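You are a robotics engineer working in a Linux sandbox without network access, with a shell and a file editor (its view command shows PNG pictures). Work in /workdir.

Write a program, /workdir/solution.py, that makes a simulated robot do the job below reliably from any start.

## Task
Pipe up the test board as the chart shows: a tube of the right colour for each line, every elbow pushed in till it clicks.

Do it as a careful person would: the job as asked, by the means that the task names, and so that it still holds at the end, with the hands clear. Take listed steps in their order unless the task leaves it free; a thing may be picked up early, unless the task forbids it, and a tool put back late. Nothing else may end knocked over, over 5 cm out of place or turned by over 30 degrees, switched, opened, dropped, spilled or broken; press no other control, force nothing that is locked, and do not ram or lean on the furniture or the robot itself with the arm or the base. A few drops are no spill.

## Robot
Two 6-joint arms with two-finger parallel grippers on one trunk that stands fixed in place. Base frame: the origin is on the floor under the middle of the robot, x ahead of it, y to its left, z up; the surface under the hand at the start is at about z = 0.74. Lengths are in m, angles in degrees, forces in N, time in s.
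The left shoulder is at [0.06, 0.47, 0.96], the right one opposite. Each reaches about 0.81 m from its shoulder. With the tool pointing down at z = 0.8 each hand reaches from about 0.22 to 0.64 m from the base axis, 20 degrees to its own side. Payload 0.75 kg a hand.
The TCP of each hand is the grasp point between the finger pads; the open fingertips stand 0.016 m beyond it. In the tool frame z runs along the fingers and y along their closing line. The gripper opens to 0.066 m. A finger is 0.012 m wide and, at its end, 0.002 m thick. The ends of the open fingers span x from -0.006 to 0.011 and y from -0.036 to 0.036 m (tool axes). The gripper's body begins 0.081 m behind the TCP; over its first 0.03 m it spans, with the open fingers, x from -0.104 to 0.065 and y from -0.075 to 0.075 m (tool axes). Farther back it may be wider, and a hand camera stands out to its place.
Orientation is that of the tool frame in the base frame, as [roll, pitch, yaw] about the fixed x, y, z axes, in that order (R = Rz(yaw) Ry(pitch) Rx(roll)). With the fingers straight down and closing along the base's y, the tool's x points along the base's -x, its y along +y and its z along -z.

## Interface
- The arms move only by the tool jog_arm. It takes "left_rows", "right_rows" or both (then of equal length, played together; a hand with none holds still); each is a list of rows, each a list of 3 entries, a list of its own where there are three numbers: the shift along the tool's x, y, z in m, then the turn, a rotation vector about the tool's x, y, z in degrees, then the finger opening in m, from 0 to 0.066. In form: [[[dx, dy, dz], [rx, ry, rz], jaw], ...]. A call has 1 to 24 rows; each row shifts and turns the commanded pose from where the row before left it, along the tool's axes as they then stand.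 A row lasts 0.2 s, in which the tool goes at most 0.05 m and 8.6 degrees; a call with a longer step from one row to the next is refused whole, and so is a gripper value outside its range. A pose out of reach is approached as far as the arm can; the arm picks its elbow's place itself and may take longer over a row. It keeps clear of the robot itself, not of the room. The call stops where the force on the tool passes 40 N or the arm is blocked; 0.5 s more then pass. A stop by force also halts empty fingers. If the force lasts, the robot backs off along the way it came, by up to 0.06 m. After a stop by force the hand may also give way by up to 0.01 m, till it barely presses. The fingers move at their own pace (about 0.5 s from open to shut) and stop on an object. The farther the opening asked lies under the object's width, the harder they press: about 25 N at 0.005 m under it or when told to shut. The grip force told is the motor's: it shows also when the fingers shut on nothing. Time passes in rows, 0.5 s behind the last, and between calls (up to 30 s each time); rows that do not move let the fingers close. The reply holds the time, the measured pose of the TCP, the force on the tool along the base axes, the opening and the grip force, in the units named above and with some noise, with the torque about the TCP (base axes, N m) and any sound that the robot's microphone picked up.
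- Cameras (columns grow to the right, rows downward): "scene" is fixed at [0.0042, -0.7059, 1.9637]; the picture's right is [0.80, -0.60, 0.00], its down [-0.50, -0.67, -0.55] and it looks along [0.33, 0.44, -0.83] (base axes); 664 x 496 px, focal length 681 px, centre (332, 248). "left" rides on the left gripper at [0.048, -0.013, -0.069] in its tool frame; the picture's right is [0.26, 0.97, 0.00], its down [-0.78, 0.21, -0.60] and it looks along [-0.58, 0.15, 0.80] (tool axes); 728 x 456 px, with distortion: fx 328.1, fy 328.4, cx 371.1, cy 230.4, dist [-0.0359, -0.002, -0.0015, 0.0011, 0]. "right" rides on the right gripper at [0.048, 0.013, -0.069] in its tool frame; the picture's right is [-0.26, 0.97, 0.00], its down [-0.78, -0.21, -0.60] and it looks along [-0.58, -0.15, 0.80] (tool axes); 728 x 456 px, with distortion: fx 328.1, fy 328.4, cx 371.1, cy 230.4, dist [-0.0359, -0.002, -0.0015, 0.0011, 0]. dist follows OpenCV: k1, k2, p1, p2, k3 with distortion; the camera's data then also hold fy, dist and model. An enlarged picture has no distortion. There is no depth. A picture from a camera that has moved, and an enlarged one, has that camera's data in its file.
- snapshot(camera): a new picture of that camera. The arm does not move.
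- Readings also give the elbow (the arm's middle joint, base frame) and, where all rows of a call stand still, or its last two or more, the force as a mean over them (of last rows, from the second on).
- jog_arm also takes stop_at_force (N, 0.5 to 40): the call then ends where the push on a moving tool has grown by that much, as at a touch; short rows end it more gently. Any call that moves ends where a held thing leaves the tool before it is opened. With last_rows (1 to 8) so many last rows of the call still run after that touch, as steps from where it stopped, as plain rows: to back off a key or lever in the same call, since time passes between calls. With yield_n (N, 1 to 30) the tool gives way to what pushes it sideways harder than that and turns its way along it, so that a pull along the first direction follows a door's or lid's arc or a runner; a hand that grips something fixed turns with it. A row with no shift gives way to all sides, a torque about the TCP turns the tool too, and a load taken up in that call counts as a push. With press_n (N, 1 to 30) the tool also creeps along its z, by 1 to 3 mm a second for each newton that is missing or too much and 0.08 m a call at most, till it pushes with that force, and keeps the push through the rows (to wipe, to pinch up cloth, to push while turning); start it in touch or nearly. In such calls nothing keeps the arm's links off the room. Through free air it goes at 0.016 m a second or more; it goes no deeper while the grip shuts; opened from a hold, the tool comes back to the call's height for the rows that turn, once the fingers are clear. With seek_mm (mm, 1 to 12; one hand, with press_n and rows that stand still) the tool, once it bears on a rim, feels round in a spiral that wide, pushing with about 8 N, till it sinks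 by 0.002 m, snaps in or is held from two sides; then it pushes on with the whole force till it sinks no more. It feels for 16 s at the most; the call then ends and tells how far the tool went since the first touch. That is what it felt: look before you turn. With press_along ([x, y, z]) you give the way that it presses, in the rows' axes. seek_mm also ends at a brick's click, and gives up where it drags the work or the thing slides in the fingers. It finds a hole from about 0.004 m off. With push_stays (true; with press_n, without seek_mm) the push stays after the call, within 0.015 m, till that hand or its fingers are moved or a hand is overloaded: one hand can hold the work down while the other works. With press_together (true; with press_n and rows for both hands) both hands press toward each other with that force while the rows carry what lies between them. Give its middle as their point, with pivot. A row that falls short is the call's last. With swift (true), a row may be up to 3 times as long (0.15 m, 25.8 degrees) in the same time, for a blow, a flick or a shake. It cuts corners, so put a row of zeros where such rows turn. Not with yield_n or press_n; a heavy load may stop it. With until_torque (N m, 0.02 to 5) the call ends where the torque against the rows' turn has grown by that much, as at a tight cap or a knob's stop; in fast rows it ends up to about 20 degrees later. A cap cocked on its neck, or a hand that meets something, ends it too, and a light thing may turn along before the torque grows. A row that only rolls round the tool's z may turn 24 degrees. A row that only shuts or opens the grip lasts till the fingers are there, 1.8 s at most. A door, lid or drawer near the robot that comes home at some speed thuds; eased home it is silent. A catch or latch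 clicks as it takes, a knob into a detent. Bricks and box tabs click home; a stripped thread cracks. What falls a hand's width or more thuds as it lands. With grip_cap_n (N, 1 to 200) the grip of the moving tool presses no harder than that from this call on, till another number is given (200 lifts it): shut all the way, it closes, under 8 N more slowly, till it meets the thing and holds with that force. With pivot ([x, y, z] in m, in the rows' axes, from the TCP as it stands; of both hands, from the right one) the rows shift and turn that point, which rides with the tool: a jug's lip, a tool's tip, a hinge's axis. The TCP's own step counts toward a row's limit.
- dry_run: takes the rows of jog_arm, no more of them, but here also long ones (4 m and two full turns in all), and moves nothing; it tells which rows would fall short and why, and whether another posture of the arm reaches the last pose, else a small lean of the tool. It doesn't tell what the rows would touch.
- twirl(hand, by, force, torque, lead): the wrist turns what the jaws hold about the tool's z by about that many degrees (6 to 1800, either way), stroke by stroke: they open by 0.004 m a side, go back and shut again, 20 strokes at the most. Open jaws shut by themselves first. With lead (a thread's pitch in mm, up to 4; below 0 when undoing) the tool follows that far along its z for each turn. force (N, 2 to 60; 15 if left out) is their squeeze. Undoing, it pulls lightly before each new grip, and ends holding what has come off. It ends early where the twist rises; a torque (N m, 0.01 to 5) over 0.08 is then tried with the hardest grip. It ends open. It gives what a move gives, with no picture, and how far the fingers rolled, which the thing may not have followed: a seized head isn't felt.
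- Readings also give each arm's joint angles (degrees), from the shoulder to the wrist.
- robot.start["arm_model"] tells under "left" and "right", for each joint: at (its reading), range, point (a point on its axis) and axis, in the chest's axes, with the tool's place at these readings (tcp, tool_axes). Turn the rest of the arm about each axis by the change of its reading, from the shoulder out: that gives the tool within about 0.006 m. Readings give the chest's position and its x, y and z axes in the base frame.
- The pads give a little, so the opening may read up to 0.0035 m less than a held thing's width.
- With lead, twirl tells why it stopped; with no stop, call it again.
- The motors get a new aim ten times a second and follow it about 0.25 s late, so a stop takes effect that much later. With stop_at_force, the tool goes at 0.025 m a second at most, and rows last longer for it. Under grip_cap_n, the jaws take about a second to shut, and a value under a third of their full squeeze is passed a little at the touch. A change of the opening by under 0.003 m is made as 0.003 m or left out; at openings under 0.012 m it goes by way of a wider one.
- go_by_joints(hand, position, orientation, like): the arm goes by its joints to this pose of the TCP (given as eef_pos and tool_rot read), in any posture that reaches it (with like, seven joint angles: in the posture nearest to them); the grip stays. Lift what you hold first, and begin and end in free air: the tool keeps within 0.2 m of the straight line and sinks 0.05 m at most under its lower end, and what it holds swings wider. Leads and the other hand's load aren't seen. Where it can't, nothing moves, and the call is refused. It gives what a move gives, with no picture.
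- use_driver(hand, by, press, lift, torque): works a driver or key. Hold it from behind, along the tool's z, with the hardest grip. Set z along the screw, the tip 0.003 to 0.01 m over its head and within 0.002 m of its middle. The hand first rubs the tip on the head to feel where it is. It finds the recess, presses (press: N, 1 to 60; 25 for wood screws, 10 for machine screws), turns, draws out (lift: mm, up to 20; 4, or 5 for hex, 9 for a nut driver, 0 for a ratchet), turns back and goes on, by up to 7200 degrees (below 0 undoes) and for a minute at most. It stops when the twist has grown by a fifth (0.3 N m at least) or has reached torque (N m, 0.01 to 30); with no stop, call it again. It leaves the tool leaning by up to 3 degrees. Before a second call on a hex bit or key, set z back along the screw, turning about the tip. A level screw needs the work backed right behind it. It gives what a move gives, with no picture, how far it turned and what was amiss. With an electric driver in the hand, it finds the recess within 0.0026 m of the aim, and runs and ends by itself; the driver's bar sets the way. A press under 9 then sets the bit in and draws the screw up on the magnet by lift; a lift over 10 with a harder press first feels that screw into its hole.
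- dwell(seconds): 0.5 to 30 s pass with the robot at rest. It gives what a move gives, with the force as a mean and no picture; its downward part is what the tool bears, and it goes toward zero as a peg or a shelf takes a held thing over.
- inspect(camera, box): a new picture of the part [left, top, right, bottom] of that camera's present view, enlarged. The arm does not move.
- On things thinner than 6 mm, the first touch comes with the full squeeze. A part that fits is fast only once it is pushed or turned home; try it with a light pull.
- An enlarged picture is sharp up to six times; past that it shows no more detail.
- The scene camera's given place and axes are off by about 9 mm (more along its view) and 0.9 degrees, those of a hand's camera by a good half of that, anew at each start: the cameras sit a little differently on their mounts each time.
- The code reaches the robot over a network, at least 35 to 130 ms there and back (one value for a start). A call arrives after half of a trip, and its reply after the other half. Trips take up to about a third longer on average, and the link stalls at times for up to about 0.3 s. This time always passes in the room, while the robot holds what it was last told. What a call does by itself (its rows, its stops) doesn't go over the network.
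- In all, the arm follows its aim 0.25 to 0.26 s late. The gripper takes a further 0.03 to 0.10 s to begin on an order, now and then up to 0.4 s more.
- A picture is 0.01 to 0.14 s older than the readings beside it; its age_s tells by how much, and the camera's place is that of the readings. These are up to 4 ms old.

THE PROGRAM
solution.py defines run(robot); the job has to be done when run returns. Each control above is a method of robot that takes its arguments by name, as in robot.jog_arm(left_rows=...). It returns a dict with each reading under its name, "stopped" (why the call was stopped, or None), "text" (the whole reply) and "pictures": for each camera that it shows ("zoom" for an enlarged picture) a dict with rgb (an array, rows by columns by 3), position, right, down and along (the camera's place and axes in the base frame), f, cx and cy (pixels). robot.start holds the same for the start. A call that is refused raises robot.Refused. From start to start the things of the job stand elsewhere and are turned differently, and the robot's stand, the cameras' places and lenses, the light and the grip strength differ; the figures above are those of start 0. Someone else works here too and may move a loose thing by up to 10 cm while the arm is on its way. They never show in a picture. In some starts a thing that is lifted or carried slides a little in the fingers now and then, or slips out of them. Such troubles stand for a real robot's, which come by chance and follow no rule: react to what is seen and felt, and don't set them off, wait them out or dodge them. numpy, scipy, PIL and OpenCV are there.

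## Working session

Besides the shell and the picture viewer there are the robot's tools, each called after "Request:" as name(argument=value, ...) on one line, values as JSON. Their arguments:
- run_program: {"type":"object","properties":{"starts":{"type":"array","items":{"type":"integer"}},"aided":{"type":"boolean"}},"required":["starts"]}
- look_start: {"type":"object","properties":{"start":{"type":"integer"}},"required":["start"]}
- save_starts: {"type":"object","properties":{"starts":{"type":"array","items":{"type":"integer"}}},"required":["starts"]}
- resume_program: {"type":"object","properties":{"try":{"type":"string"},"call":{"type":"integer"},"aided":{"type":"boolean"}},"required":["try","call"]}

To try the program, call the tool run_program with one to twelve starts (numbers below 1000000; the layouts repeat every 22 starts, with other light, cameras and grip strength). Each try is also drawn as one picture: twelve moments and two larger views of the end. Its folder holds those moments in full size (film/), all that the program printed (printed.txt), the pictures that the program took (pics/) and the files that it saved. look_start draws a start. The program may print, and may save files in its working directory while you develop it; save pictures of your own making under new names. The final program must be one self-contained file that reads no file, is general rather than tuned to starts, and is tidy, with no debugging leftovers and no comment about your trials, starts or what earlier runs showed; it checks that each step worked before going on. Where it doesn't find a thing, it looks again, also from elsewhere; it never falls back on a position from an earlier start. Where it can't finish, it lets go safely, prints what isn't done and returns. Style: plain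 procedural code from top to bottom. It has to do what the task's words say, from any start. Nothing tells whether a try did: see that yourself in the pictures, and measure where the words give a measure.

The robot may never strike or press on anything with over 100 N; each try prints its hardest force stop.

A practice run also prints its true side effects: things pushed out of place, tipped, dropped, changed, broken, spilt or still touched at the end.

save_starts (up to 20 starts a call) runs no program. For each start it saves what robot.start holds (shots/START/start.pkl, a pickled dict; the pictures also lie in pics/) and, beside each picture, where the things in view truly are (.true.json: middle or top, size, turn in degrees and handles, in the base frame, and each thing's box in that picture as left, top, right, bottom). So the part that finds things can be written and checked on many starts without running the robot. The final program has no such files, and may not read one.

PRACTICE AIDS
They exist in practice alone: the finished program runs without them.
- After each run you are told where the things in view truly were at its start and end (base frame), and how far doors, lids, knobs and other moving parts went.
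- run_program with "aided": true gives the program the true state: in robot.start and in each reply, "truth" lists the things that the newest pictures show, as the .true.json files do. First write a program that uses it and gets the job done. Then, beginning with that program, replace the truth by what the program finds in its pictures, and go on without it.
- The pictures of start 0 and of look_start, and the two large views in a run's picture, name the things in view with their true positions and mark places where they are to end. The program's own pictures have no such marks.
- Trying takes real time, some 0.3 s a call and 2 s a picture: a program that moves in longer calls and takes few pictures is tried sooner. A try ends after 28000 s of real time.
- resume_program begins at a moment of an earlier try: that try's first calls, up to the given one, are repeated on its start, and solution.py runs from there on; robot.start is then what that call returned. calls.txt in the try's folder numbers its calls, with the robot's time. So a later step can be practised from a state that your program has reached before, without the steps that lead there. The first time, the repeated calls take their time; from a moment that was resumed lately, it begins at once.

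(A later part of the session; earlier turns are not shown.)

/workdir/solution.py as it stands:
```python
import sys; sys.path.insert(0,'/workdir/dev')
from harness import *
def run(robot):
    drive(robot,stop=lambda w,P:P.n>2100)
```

```bash
cd /workdir && cat src/f_table.py src/h_pick.py
```

```text
# ---------------------------------------------------------------- finding the tubes on the table

def table_points(area, step):
    """Points all over an area of the table: a hand's side, or the part round the board."""
    if area == "board":
        return lattice(world.board[:3, 3] - PORT_HEIGHT * UP, (0.25, 0.33, 0), step).reshape(-1, 3)
    return lattice(np.array([0.48, -0.02 - 0.28 * SIDE[area], TABLE_Z]), (0.27, 0.25, 0), step).reshape(-1, 3)


def unhidden(view):
    """The pixels of a hand's picture that its own open fingers leave free."""
    mask = np.ones(view.rgb.shape[:2], np.uint8)
    balls = hand_balls(view.hand, JAW_OPEN)[:FINGER_BALLS]
    middles = place(view.pose @ inverse(world.mount[view.hand]), balls[:, :3])
    for pixel, radius in zip(project(view, middles), (balls[:, 3] + 0.003) / pixel_size(view, middles)):
        cv2.circle(mask, pixel.astype(int).tolist(), int(radius), 0, -1)
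    return mask


def look_over(hand, points, count, distance=0.34, facing=UP):
    """Pictures that between them show each point of a surface from several directions."""
    draw, lens = world.dice.uniform, world.lens[hand]
    aims = points[world.dice.integers(len(points), size=2000)]
    poses = aim_camera(hand, aims, distance * draw(0.9, 1.15, 2000), draw(0, 55 + 50 * (1 - facing[2]), 2000) * DEG,
                       outward(hand, points.mean(axis=0)) + draw(-90, 90, 2000) * DEG, draw(-np.pi, np.pi, 2000), 0.4)
    q, margin = solve_joints(hand, poses)
    q = q[(margin > 8 * DEG) & (poses[:, 2, 3] > 0.92)][:500]
    q = q[gaps_at({hand: q}) > 0.03]
    cameras = camera_at(hand, q)
    pixels, sights = project(lens, points, cameras), points - cameras[:, None, :3, 3]
    worth = (in_picture(lens, pixels, 8) * sample(unhidden(lens), pixels)
             * np.clip(2 + 5 * (-unit(sights) @ facing - 0.9), 0, 1) * np.clip(3.5 - 2 * length(sights) / distance, 0, 1))
    seen, novelty, chosen = np.zeros(len(points)), np.ones(worth.shape), []
    for _ in range(count):
        n = np.argmax((worth * novelty) @ 0.55 ** seen)
        seen += worth[n] * novelty[n]
        novelty = np.minimum(novelty, 1 - worth[n] * np.maximum(0, 1 - angle_between(sights, sights[n]) / (25 * DEG)))
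        chosen.append(q[n])
    views = []
    set_jaw(hand, JAW_OPEN)
    while chosen:
        if go({hand: chosen.pop(int(np.argmin(length(np.array(chosen) - joints(hand)))))}):
            views.append(snapshot(hand))
    return views


def evidence(views, maps, points, prior=0.7):
    """The mean, over the views that show each point, of what their maps hold there."""
    total, count = 0, 0
    for view, image in zip(views, maps):
        pixels = project(view, points)
        values = sample(image, pixels) * in_picture(view, pixels)[..., None]
        total, count = total + values[..., 1:], count + values[..., :1]
    return total / (count + prior), count[..., 0]


def stack_maps(view, layers):
    """Maps for `evidence`: where the picture counts, and the layers there."""
    return np.float32(np.dstack([np.ones(view.rgb.shape[:2])] + layers) * unhidden(view)[..., None])


def dim_valve(view, strength):
    """Over the valve, count only what is bluer than the valve itself."""
    corners = np.int32(project(view, place(world.board, BLUE_VALVE)).clip(-9999, 9999))
    valve = (cv2.fillConvexPoly(np.zeros(strength.shape, np.uint8), cv2.convexHull(corners), 1) > 0) & (strength > 0.2)
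    if valve.any():
        strength[valve] = np.maximum(1.6 * (strength[valve] - np.median(strength[valve])), 0)


def colour_maps(views, colour):
    """For each view, how much each pixel looks like the middle of a tube, and of an elbow."""
    maps = []
    for view in views:
        pixels = np.dstack(np.meshgrid(*[np.linspace(0, size - 1, 16) for size in view.rgb.shape[1::-1]]))
        sights = rays(view, pixels)
        scale = (view.pose[2, 3] - TABLE_Z) / np.maximum(-sights[:, 2], 0.3) * (sights @ view.pose[:3, 2]) / view.focal[0]
        scale = cv2.resize(scale.reshape(16, 16), view.rgb.shape[1::-1])
        strength = colour_strength(view, colour)
        if colour == "blue":
            dim_valve(view, strength)
        strength -= np.maximum(cv2.morphologyEx(strength, cv2.MORPH_OPEN, np.ones((41, 41))), -0.1)
        thin, thick = (depth_in(stands_out(strength, least)) * scale for least in (0.3, 0.55 if colour == "blue" else 0.3))
        maps.append(stack_maps(view, [cv2.GaussianBlur(np.clip((thin + 0.003) / 0.005, 0, 1), (0, 0), 0.7),
                                      np.clip((thick - 0.0028) / 0.003, 0, 1) * (thick < 0.012)]))
    return maps


def find_elbows(views, maps, ground, top):
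    """Middles of the coloured lumps that the views show over the points `ground`, up to a height."""
    ground = ground[room_distance(ground + (top - 0.015) * UP) > 0.003]
    near = np.any([evidence(views, maps, ground + z * UP)[0][..., 1] > 0.15 for z in np.arange(0.008, top, 0.012)], axis=0)
    points = (ground[near][:, None] + lattice((top / 2 + 0.002) * UP, (0.001, 0.001, top / 2 - 0.002), 0.002).reshape(-1, 3)).reshape(-1, 3)
    elbows, maps = [], [image.copy() for image in maps]
    while len(points):
        score = evidence(views, maps, points)[0][:, 1]
        if score.max() < 0.3:
            break
        gaps = length(points - points[score.argmax()])
        elbows.append(np.average(points, axis=0, weights=(gaps < 0.01) * np.maximum(score - 0.6 * score.max(), 0)))
        for view, image in zip(views, maps):
            cv2.circle(image, project(view, elbows[-1]).astype(int).tolist(),
                       int(0.016 / max(pixel_size(view, elbows[-1]), 1e-4)), (0.5, 0, 0), -1)
        points = points[score > 0.25]
    return np.array(elbows).reshape(-1, 3)


STEP, STUB = 0.005, 0.02


def first_in_cell(states, size):
    """Which of the states are the first in their cell of a grid."""
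    return np.sort(np.unique(np.floor(states / size) @ 331.0 ** np.arange(states.shape[1]), return_index=True)[1])


def trace(views, maps, start, ends):
    """For each of `ends`, the best line of the tube's colour to it from `start`, with its score."""
    heads = unit(lattice(0, (4, 4, 4), 1).reshape(-1, 3) + 0.01)
    lines, scores = (start + STUB * heads)[:, None], np.zeros(len(heads))
    bends = np.array([[0, 0]] + [[bend * np.cos(a), bend * np.sin(a)] for bend, count in ((0.16, 6), (0.4, 8), (0.8, 8), (1.5, 8))
                                 for a in np.arange(count) * 2 * np.pi / count])
    best = [(-np.inf, None)] * len(ends)
    for count in range(1, 50):
        aside = unit(np.cross(heads, UP + 0.001))
        onward = unit(heads[:, None] + bends @ np.stack([aside, np.cross(aside, heads)], axis=1))
        points = lines[:, -1:] + STEP * onward
        again = (length(points[:, :, None] - lines[:, None, :-3]) < 0.004).any(axis=2)
        total = (scores[:, None] + evidence(views, maps, points)[0] @ [1, -0.5] - 0.7 - 0.3 * length(bends) ** 1.3 - 0.7 * again
                 - 300 * np.maximum(0, TABLE_Z - points[..., 2])).ravel()
        order, states = np.argsort(-total), np.concatenate([points, 0.005 * onward], axis=2).reshape(-1, 6)
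        order = order[first_in_cell(states[order], 0.0028)]
        leaders = first_in_cell(states[order], 0.008)[:90]
        order = order[np.union1d(leaders, np.arange(min(50, len(order))))]
        lines = np.concatenate([lines[order // len(bends)], points.reshape(-1, 1, 3)[order]], axis=1)
        heads, scores = onward.reshape(-1, 3)[order], total[order]
        for n, end in enumerate(ends):
            arrived = (scores - 300 * np.maximum(0, length(lines[:, -1] + STUB * heads - end) - 0.007)
                       - 120 * np.abs(STUB + count * STEP + length(lines[:, -1] - end) - TUBE_LENGTH))
            if arrived.max() > best[n][0]:
                best[n] = arrived.max(), np.vstack([start, lines[arrived.argmax()], end])
    return best


def find_tubes(views, ground, top):
    """The tubes that the views show: colour, middle line from elbow to elbow, and whether they are seated."""
    tubes = []
    for colour in COLOURS:
        maps, found = colour_maps(views, colour), []
        loose = find_elbows(views, maps, ground, top)
        for line in world.lines:
            ends = np.array([seat_of(port) - BULK[2] * UP for port in line.ports])
            if line.colour == colour and world.filled.issuperset(line.ports) and length(ground - ends[0]).min() < top:
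                loose = loose[length(loose[:, None] - ends).min(axis=1) > 0.018]
                tubes += [Record(colour=colour, line=path, score=score, seated=True) for score, path in trace(views, maps, ends[0], ends[1:])]
        for a, start in enumerate(loose):
            found += [(score, {a, b}, path) for b, (score, path) in enumerate(trace(views, maps, start, loose)) if a != b and score > -14]
        used = set()
        for score, ends, path in sorted(found, key=lambda entry: -entry[0]):
            taken = np.vstack([np.zeros(3)] + [tube.line for tube in tubes if tube.colour == colour])
            if not used & ends and np.mean(length(path[:, None] - taken).min(axis=1) < 0.005) < 0.4:
                used |= ends
                tubes.append(Record(colour=colour, line=path, score=score, seated=False))
    return tubes


# ---------------------------------------------------------------- picking a tube up

PICK_JAW = 0.022


def survey(area):
    """Find the tubes in an area; on a hand's side, first where they were last."""
    aims, known, views = table_points(area, 0.03), world.tubes[area], []
    if known and area != "board":
        lines = np.vstack([tube.line[::3] for tube in known])
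        aims = aims[length(aims[:, None, :2] - lines[:, :2]).min(axis=1) < 0.05]
    for hand in pickers(area):
        park(OTHER[hand])
        own = aims[SIDE[hand] * (aims[:, 1] - world.board[1, 3]) < 0.1] if area == "board" else aims
        views += look_over(hand, own, 7 if known or area == "board" else 10)
    world.tubes[area] = find_tubes(views, table_points(area, 0.004), 0.064 if area == "board" else 0.04)
    world.last_survey = area
    note("tubes", area, *[f"{tube.colour}:{tube.score:.0f}{'*' * tube.seated}" for tube in world.tubes[area]], keep=views if area == "board" else None)
    if area != "board" and len(world.tubes[area]) < len(known):
        world.tubes[area] = []
        survey(area)


def pickers(area):
    return HANDS if area == "board" else [area]


def tube_balls(tubes):
    """Balls that fill tubes and their elbows."""
    middles = np.vstack([tube.line for tube in tubes])
    return middles, np.concatenate([np.r_[0.014, np.full(len(tube.line) - 2, 0.0025), 0.014] for tube in tubes])


def burden(tube, tubes):
    """How many of the other tubes lie on this one."""
    own, count = tube_balls([tube]), 0
    for other in tubes:
        middles, radii = tube_balls([other])
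        offsets = middles - own[0][:, None]
        over = length(offsets[..., :2]) < np.maximum(radii, own[1][:, None]) + 0.002
        count += other is not tube and bool(np.any(over & (offsets[..., 2] > 0.0005)))
    return count


def finger_costs(hand, poses, jaws, others):
    """How much the balls `others` are in the way of a hand that comes down to poses and closes."""
    gaps = []
    for back, jaw in [(0.04, jaws[0]), (0.02, jaws[0])] + [(0, jaw) for jaw in jaws]:
        gaps.append(ball_gaps(hand_at(hand, backed_off(poses, back), jaw), others))
    return 400 * np.maximum(0, 0.004 - np.min(gaps, axis=0))


def tube_grasp(hand, tube, tubes):
    """The best way to pinch a tube near one of its elbows."""
    line = tube.line.copy()
    line[2:-2] = (line[1:-3] + 2 * line[2:-2] + line[3:-1]) / 4
    choices = []
    for path in (line, line[::-1]):
        for n in range(4, min(22, len(path) - 6)):
            along = unit(path[n + 1] - path[n - 1])
            across = unit(np.cross(along, UP))
            pitch, lean, flip, aside = (v.ravel() for v in np.meshgrid(np.arange(-45, 46, 15) * DEG, np.arange(-30, 31, 15) * DEG,
                                                                       [0, np.pi], [0, -0.005, 0.005]))
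            rot = np.column_stack([along, across, np.cross(along, across)]) @ turn(0, lean) @ turn(1, pitch) @ turn(2, flip)
            poses = frame(rot, path[n] + aside[:, None] * across - (TIP - 0.007) * rot[..., 2])
            balls = hand_at(hand, poses, PICK_JAW)
            sunk = np.maximum(0, (floor_under(balls, 0.003) + balls[1] - balls[0][..., 2]).max(axis=1))
            poses = backed_off(poses, sunk / np.maximum(-rot[:, 2, 2], 0.3))
            cost = (abs(STUB + (n - 1) * STEP - 0.045) / 0.025 + 150 * np.abs(aside) + 300 * max(0, 0.04 - length(path[n] - path[0]))
                    + 1.5 * angle_between(path[n + 2] - path[n], path[n] - path[n - 2]) + 1.5 * pitch ** 2 + lean ** 2
                    + 2 * (1 + rot[:, 2, 2]) + 0.3 * (flip > 0) + 150 * sunk + 1500 * np.maximum(0, sunk - 0.006)
                    + posture_cost(hand, poses)[1] + posture_cost(hand, shifted(poses, 0.05 * UP))[1]
                    + sum(1.5 * (length(path[n] - spot) < 0.012) for spot in world.missed))
            middles, radii = tube_balls(tubes)
            foreign = (length(middles - path[n]) > 0.02) | (length(middles[:, None] - path[n - 3:n + 6]).min(axis=1) > 0.002)
            for k in np.argsort(cost)[:4]:
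                if np.isfinite(cost[k]):
                    gap = room_gaps(arm_balls(hand, solve_joints(hand, shifted(poses[k], 0.01 * UP))[0], PICK_JAW))
                    total = (cost[k] + 600 * max(0, 0.006 - gap) + world.dice.uniform(0, 0.1 + world.mishaps)
                             + finger_costs(hand, poses[k], (PICK_JAW, 0.012, 0.004), (middles[foreign], radii[foreign])))
                    choices.append(Record(cost=total, pose=poses[k], path=path, at=n, low=sunk[k] > 0.003))
    return min(choices, key=lambda choice: choice.cost, default=Record(cost=np.inf))


def tube_offset(hand, grasp):
    """How far to the side of the fingers' middle the hand's camera sees the tube; None if it is gone."""
    view = close_up(hand, grasp.path[grasp.at], 0.04)
    if view is None:
        return 0
    shifts = np.arange(-0.008, 0.0081, 0.0005)
    points = grasp.path[grasp.at - 2:grasp.at + 3] + shifts[:, None, None] * grasp.pose[:3, 1]
    depth = np.minimum(thickness([view], world.colour, points)[0], 0.002).mean(axis=1)
    note("offset", shifts[depth.argmax()], depth.max(), image=view.rgb[..., ::-1])
    return shifts[depth.argmax()] if depth.max() > -0.001 else None


def come_down(hand, pose):
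    """Go down to a pose, or till the fingertips rest lightly on what is under them."""
    free = world.reply[hand + "_ft_force"][2]
    for _ in range(2):
        glide(hand, pose, stride=0.006)
        push = world.reply[hand + "_ft_force"][2] - free
        if push > 12:
            glide(hand, shifted(tool(hand), 0.0003 * UP), stride=0.006)
        if push > 6 or tool(hand)[2, 3] < pose[2, 3] + 0.002:
            break


def unrack(hand, tube):
    """Lift one of a tube's elbows out of the hole it stands in and lay it down; False if none stands in one."""
    for end in sorted((tube.line[0], tube.line[-1]), key=lambda end: -end[2]):
        spot = place(inverse(world.board), end)
        if end[2] > TABLE_Z + 0.028 and (abs(spot[0]) > 0.18 or length((spot - PORT_POINTS) * FLAT).min() < 0.008):
            elbow, points = find_elbow(hand, end, 0.018, 40)
            if elbow[2, 2] < -0.95:
                take_standing(hand, elbow, points)
                try:
                    glide(hand, shifted(tool(hand), 0.024 * UP), stride=0.006)
                    glide(hand, shifted(tool(hand), 0.035 * elbow[:3, 0]), stride=0.01)
                finally:
                    let_go(hand)
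                return True
    return False


def pinch(hand, grasp):
    """Pinch a tube where it lies; returns how the hand holds it."""
    set_jaw(hand, PICK_JAW)
    travel(hand, backed_off(grasp.pose, 0.06))
    glide(hand, backed_off(grasp.pose, 0.025), stride=0.02)
    offset = tube_offset(hand, grasp)
    if offset is None:
        glide(hand, backed_off(grasp.pose, 0.06))
        raise Setback("the tube is no longer where it was")
    pose = shifted(grasp.pose, offset * grasp.pose[:3, 1])
    settle(hand, backed_off(pose, 0.015), 0.002, 2)
    come_down(hand, shifted(pose, -0.002 * grasp.low * UP))
    note("down", place(inverse(pose), tool(hand)[:3, 3]), grasp.low, grasp.cost)
    set_jaw(hand, 0)
    if not 0.001 < opening(hand) < 0.0045:
        let_go(hand)
        raise Setback("the fingers missed the tube")
    stub, before, spot, after = place(inverse(tool(hand)), grasp.path[[0, grasp.at - 1, grasp.at, grasp.at + 1]])
    way = unit(after - before)
    return Record(kind="tube", outlet=spot * [1, 0, 1] + 0.02 * way, way=way, stub=stub, spent=STEP * grasp.at + 0.007)


def peel(hand, way, far):
    """Peel the pinched tube off the table toward its far end, till it hangs from the hand."""
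    draw = world.dice.uniform
    glide(hand, shifted(tool(hand), 0.05 * UP), stride=0.015)
    spots = draw([0.3, -0.3, 0], [0.6, 0.3, 0], (3000, 3)) + [0, -0.2 * SIDE[hand], TABLE_Z + 0.33]
    poses = tool_pose(spots, draw(0, 70, 3000) * DEG, outward(hand, far) + draw(-1, 1, 3000), draw(-np.pi, np.pi, 3000))
    lower, lower_costs = posture_cost(hand, shifted(poses, -0.14 * UP))
    costs = 25 * length((spots - far)[:, :2]) + lower_costs + (poses[:, :3, :3] @ way)[:, 2]
    top = go_to_first(((n, {hand: lower[n]}) for n, _ in best_postures({hand: poses}, costs)), "lift the tube", stride=0.025)
    glide(hand, poses[top], stride=0.02)


def pick(hand, grasp):
    """Pick a tube up; if it will not come, put it back."""
    grip, spot = pinch(hand, grasp), tool(hand)
    try:
        peel(hand, grip.way, grasp.path[-1])
    except Setback:
        world.strayed.add(world.colour)
        go({hand: solve_joints(hand, shifted(spot, 0.025 * UP))[0]}, stride=0.02)
        let_go(hand)
        raise
    world.grip[hand], world.hanging = grip, (grip.spent - HANGING - 0.03) * UP
    check_grips()


def present(hand):
    """Hold the tube over the board, with its short end toward the other hand."""
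    draw, stub = world.dice.uniform, world.grip[hand].stub
    spots = meeting_points(3000)
    poses = tool_pose(spots, draw(20, 100, 3000) * DEG, outward(hand, spots.mean(axis=0)) + draw(-1, 1, 3000), draw(-np.pi, np.pi, 3000))
    poses = shifted(poses, spots - place(poses, stub))
    wanted = unit(world.shoulder[OTHER[hand]] - spots.mean(axis=0) + 0.3 * UP)
    costs = 2 * angle_between(poses[:, :3, :3] @ stub - poses[:, :3, 2] * TIP, wanted) ** 2 + restlessness(3000)
    go_to_first(best_postures({hand: poses}, costs), "show the tube", stride=0.025)


def bring_outlet(hand, spots, costs, purpose):
    """Bring the place where the tube leaves a hand to one of the spots, with the tube pointing down."""
    grip = world.grip[hand]
    poses = frame(Rotation.random(len(spots), random_state=world.dice).as_matrix())
    poses = shifted(poses, spots - place(poses, grip.outlet))
    costs = costs + 2 * poses[:, 2, :3] @ grip.way + 2 * np.maximum(0, poses[:, 2, 2] + 0.3) + restlessness(len(spots))
    go_to_first(best_postures({hand: poses}, costs), purpose, stride=0.025)


def give_up_end(hand):
    """Raise the tube well over the board, and let the end that is in one hand drop."""
    draw, spots = world.dice.uniform, meeting_points(1000)
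    spots = {OTHER[hand]: spots, hand: spots + draw([-0.1, 0, -0.12], [0.1, 0.2, 0], (1000, 3)) * [1, -SIDE[hand], 1]}
    poses = {side: forward(side, reach_with_wrist(side, spots[side], joints(side)[3:] * draw(0.6, 1, (1000, 3)))) for side in HANDS}
    go_to_first(best_postures(poses, np.zeros(1000)), None, stride=0.025)
    let_go(hand)


def lower_to(hand, spots):
    """Bring a hand to one of the spots, if there is a way, and let go there."""
    poses = forward(hand, reach_with_wrist(hand, spots, joints(hand)[3:] * world.dice.uniform(0.3, 1, spots.shape)))
    go_to_first(best_postures({hand: poses}, 8 * SIDE[hand] * spots[:, 1]), None, stride=0.02)
    let_go(hand)


def put_down(hand):
    """Lay the held tube on the hand's side of the table, or its free end beside the seated one."""
    draw = world.dice.uniform
    make_room(OTHER[hand])
    if world.anchor is not None:
        return lower_to(hand, world.anchor + draw([-0.15, -0.17, 0.015], [0.1, 0.17, 0.04], (2000, 3)))
    bring_outlet(hand, place(world.board, draw([0.22, 0.02, 0.25], [0.32, 0.1, 0.28], (4000, 3)) * [SIDE[hand], 1, 1]), 0, None)
    world.grip[hand] = None
    lower_to(hand, tool(hand)[:3, 3] * FLAT + draw([-0.16, -0.03, TABLE_Z + 0.045], [-0.1, 0.03, TABLE_Z + 0.06], (2000, 3)))
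    if abs(tool(hand)[1, 3] - world.board[1, 3]) < 0.2:
        world.strayed.add(world.colour)
    world.unsure.add(hand)
    world.tubes[hand] = []
```

```bash
cd /workdir && python3 dev/build.py tmp/built.py && awk 'length>120' tmp/built.py | wc -l; awk 'length>130' tmp/built.py | wc -l; for f in src/*.py; do awk -v f=$f 'length>120 && !/note\(/ {print f":"NR": "length}' $f; done | awk -F: '{print $1}' | uniq -c; python3 -c "import black" 2>&1 | tail -1; python3 -c "import yapf" 2>&1 | tail -1; python3 -c "import autopep8" 2>&1 | tail -1; grep -c CRASH runs/05*/log.txt runs/04*/log.txt | grep -v ":0"
```

```text
unused: set()
read_chart unused local {'error'}
2551 lines, longest 143
62
25
      6 src/b_move.py
      4 src/b_room.py
      1 src/c_camera.py
      1 src/d_board.py
      3 src/e_elbow.py
      9 src/f_table.py
      3 src/f_z_chart.py
     11 src/g_take.py
     10 src/h_pick.py
      9 src/i_insert.py
      3 src/y_note.py
      5 src/z_main.py
ModuleNotFoundError: No module named 'black'
ModuleNotFoundError: No module named 'yapf'
ModuleNotFoundError: No module named 'autopep8'
```

```bash
cd /workdir && for f in src/[a-i]*.py src/z*.py; do awk -v f=$(basename $f) 'length>120 && !/note\(/ {print f":"NR":"$0}' $f; done
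```

```text
b_move.py:87:    paths = {hand: postures_at(np.vstack([world.command[hand], path]), np.linspace(0, 1, len(path) + 1), np.linspace(0, 1, 24 * len(path) + 1))
b_move.py:89:    marks = np.append(0, np.cumsum(np.max([rows_needed(hand, path, stride) for hand, path in paths.items()], axis=0) + 1e-9))
b_move.py:94:        jog({hand: rows_through(hand, postures_at(path, marks, places[first:first + 24])) for hand, path in paths.items()})
b_move.py:116:            reply = world.robot.go_by_joints(hand=hand, position=pose[:3, 3].tolist(), like=world.reply[hand + "_joint angles"],
b_move.py:117:                                             orientation=Rotation.from_matrix(pose[:3, :3]).as_euler("xyz", degrees=True).tolist())
b_move.py:135:        wanted = np.sign(step) * np.where(np.abs(step) > 2 * DEG, band, np.clip(np.sign(step) * lead, least * band, band + 0.45 * DEG))
b_room.py:11:    (-372, -180, 106, 137, 18), (-372, -180, -166, -134, 18), (194, 340, 106, 137, 18), (194, 340, -166, -134, 18),  # racks
b_room.py:133:        stray, share = min(0.2 + attempt / 60, 1.5), world.dice.choice([0, 1, world.dice.uniform(), world.dice.uniform()])
b_room.py:138:            via[hand] = reach_with_wrist(hand, forward(hand, q)[:3, 3] + stray * (together + world.dice.normal(0, 0.04, 3)),
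b_room.py:219:        clear += [ball_gaps(*[arm_balls(hand, both.get(hand, joints(hand))) for hand in HANDS]) > room, load_slack(both) > 0.002 - lenience()]
c_camera.py:62:    return np.any((middles ** 2).sum(-1)[..., None, :] + along * (along - 2 * ahead) < (balls[1] + 0.0012) ** 2, axis=-1)
d_board.py:85:        arms = {hand: (x[..., at:at + 6], nominal_mount(hand) @ nudge(x[..., at + 6:at + 12])) for hand, at in zip(HANDS, (4, 16))}
e_elbow.py:116:    return np.concatenate([np.roll(np.column_stack([np.full(36, at), radius * np.cos(angle), radius * np.sin(angle)]), axis, axis=1)
e_elbow.py:117:                           for axis, low, high, radius in parts for at in np.linspace(low, high, int((high - low) / 0.001) + 1)])
e_elbow.py:124:    gap, right, down = (ray_gaps(view, elbow, rays(view, pixels + step), PLASTIC + STEEL) for step in ((0, 0), (1, 0), (0, 1)))
f_table.py:34:             * np.clip(2 + 5 * (-unit(sights) @ facing - 0.9), 0, 1) * np.clip(3.5 - 2 * length(sights) / distance, 0, 1))
f_table.py:78:        scale = (view.pose[2, 3] - TABLE_Z) / np.maximum(-sights[:, 2], 0.3) * (sights @ view.pose[:3, 2]) / view.focal[0]
f_table.py:84:        thin, thick = (depth_in(stands_out(strength, least)) * scale for least in (0.3, 0.55 if colour == "blue" else 0.3))
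f_table.py:93:    near = np.any([evidence(views, maps, ground + z * UP)[0][..., 1] > 0.15 for z in np.arange(0.008, top, 0.012)], axis=0)
f_table.py:94:    points = (ground[near][:, None] + lattice((top / 2 + 0.002) * UP, (0.001, 0.001, top / 2 - 0.002), 0.002).reshape(-1, 3)).reshape(-1, 3)
f_table.py:121:    bends = np.array([[0, 0]] + [[bend * np.cos(a), bend * np.sin(a)] for bend, count in ((0.16, 6), (0.4, 8), (0.8, 8), (1.5, 8))
f_table.py:129:        total = (scores[:, None] + evidence(views, maps, points)[0] @ [1, -0.5] - 0.7 - 0.3 * length(bends) ** 1.3 - 0.7 * again
f_table.py:155:                tubes += [Record(colour=colour, line=path, score=score, seated=True) for score, path in trace(views, maps, ends[0], ends[1:])]
f_table.py:157:            found += [(score, {a, b}, path) for b, (score, path) in enumerate(trace(views, maps, start, loose)) if a != b and score > -14]
f_z_chart.py:34:        x = improve(x, lambda x: (project(view, points, given @ nudge(x)) - nearest).reshape(len(x), -1), slack, np.repeat([1e3, 1e4], 3))[0]
f_z_chart.py:57:    maps = [stack_maps(view, [np.clip(colour_strength(view, colour) / 0.4, 0, 1) for colour in COLOURS]) for view in views]
f_z_chart.py:68:            lines += [Record(colour=colour, restarts=0, ports=[list(PORTS)[ends[n]] for n in pair]) for pair in pairings[total.argmin()]]
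g_take.py:44:    bodies = ball_gaps(*[[part[..., FINGER_BALLS:, :], radii[FINGER_BALLS:]] for part, radii in (hand_at(taker, poses, jaw), other)])
g_take.py:102:    return np.where((votes < 0) & dark, -0.3, votes) * (in_picture(view, pixels) & (scale > 0) & ((widest < 0.011) | (votes < 0)))
g_take.py:185:    cost = grasp_costs + restlessness(len(grasps)) + at_cost + before_cost + upward * np.maximum(0, poses[..., 2, 2]) + held_cost[usable, None]
g_take.py:190:        bodies = [(middles[:, FINGER_BALLS:], radii[FINGER_BALLS:]) for middles, radii in (arm_balls(hand, near[hand]) for hand in HANDS)]
g_take.py:191:        free = ((gaps_at(near, {taker: jaw}) > 0.0025) & (gaps_at(far, {taker: jaw}) > 0.012) & (ball_gaps(*bodies) > 0.012)
g_take.py:192:                & (np.minimum(*[room_gaps(balls) for balls in bodies]) > 0.04) & (load_slack(far, [taker]) > -lenience()))
g_take.py:211:    gaps = np.min([ball_gaps(hand_at(hand, backed_off(grasps, back), jaw), tube) for back in (0, 0.015, 0.03, 0.05)], axis=0)
g_take.py:233:    rot = Rotation.from_rotvec(unit(np.cross(across, closing)) * angle_between(across, closing)).as_matrix() @ elbow[:3, :3]
g_take.py:278:        swings, spins = (v.ravel() * DEG for v in np.meshgrid(np.arange(-90, 91, 15), np.arange(0, 360, 45 if grip.kind == "stem" else 360)))
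g_take.py:319:    costs += (posture_cost(hand, backed_off(poses, 0.05))[1] + 300 * np.maximum(0, 0.008 - room_gaps(arm_balls(hand, q, jaw)))
g_take.py:360:            plan = arrange(taker, shown, elbows, np.append(-1.5, length(lean[1:])), grasps, costs, jaw, 0.5 if hangs else 3)
h_pick.py:64:            pitch, lean, flip, aside = (v.ravel() for v in np.meshgrid(np.arange(-45, 46, 15) * DEG, np.arange(-30, 31, 15) * DEG,
h_pick.py:66:            rot = np.column_stack([along, across, np.cross(along, across)]) @ turn(0, lean) @ turn(1, pitch) @ turn(2, flip)
h_pick.py:71:            cost = (abs(STUB + (n - 1) * STEP - 0.045) / 0.025 + 150 * np.abs(aside) + 300 * max(0, 0.04 - length(path[n] - path[0]))
h_pick.py:77:            foreign = (length(middles - path[n]) > 0.02) | (length(middles[:, None] - path[n - 3:n + 6]).min(axis=1) > 0.002)
h_pick.py:82:                             + finger_costs(hand, poses[k], (PICK_JAW, 0.012, 0.004), (middles[foreign], radii[foreign])))
h_pick.py:158:    top = go_to_first(((n, {hand: lower[n]}) for n, _ in best_postures({hand: poses}, costs)), "lift the tube", stride=0.025)
h_pick.py:180:    poses = tool_pose(spots, draw(20, 100, 3000) * DEG, outward(hand, spots.mean(axis=0)) + draw(-1, 1, 3000), draw(-np.pi, np.pi, 3000))
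h_pick.py:200:    poses = {side: forward(side, reach_with_wrist(side, spots[side], joints(side)[3:] * draw(0.6, 1, (1000, 3)))) for side in HANDS}
h_pick.py:218:    bring_outlet(hand, place(world.board, draw([0.22, 0.02, 0.25], [0.32, 0.1, 0.28], (4000, 3)) * [SIDE[hand], 1, 1]), 0, None)
h_pick.py:220:    lower_to(hand, tool(hand)[:3, 3] * FLAT + draw([-0.16, -0.03, TABLE_Z + 0.045], [-0.1, 0.03, TABLE_Z + 0.06], (2000, 3)))
i_insert.py:22:    costs = 3 * (costs + posture_cost(hand, shifted(poses, 0.05 * UP))[1]) + 300 * np.maximum(0, 0.012 - gaps[:, FINGER_BALLS:].min(axis=1))
i_insert.py:44:    middles, rot = draw.uniform([0.33, -0.06, 0.92], [0.5, 0.06, 1.15], (20000, 3)), Rotation.random(20000, random_state=draw).as_matrix()
i_insert.py:48:        end = frame(rot @ turn(2, way), middles) @ frame(turn(0, draw.uniform(-np.pi, np.pi, 20000)), (0.0015 - TAUT / 2, 0, 0))
i_insert.py:49:        poses[hand] = end @ frame(Rotation.from_rotvec(awry).as_matrix()) @ inverse(frame(origin=OUTLET)) @ inverse(world.grip[hand].elbow)
i_insert.py:66:                points = np.vstack([place(forward(hand, q) @ world.grip[hand].elbow, CORE[2:6]), mouth(port) + 0.006 * AROUND * FLAT])
i_insert.py:200:    return -SEATED - 0.0015 < tip[2] < -0.002 and length(tip[:2]) < 0.005 and angle_between(held_elbow(hand)[:3, 2], -UP) < 11 * DEG
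i_insert.py:284:    poses = backed_off(tool_pose(mouth(port) + 0.0035 * UP, draw(0, 40, 1500) * DEG, *draw(-np.pi, np.pi, (2, 1500))), TIP)
i_insert.py:286:    costs += 3 * (1 + poses[:, 2, 2]) + 20 * poses[:, 2, 1] ** 2 + 5 * sum((poses[:, :3, 1] @ way) ** 4 for way in tried)
i_insert.py:298:    costs += 4 * (ways @ tool(hand)[:3, 0]) ** 2 + near + world.dice.uniform(0, 1, 25) + 500 * np.maximum(0, 0.012 - gaps_at({hand: q}))
z_main.py:82:                cost = (min(grasp.cost, 50) + 4 * burden(tube, tubes) + max(0, -tube.score - 5) + 0.5 * lines.index(wanted[0])
z_main.py:83:                        + sum(length(tube.line - spot).min() < 0.01 for spot in world.missed) + 30 * aside * (area == "board"))
z_main.py:110:    world.line, world.colour, world.anchor, world.last_survey, world.stretched, world.steps = line, line.colour, None, None, False, 0
z_main.py:118:    line.ports.sort(key=lambda port: (line.colour == "blue" and port in VALVE_PORTS, length(mouth(port)[:2] - [0.35, 0])))
z_main.py:211:    world.shoulder = {hand: np.round(start["chest position"], 3) + start["arm_model"][hand]["point"][1] for hand in HANDS}
```

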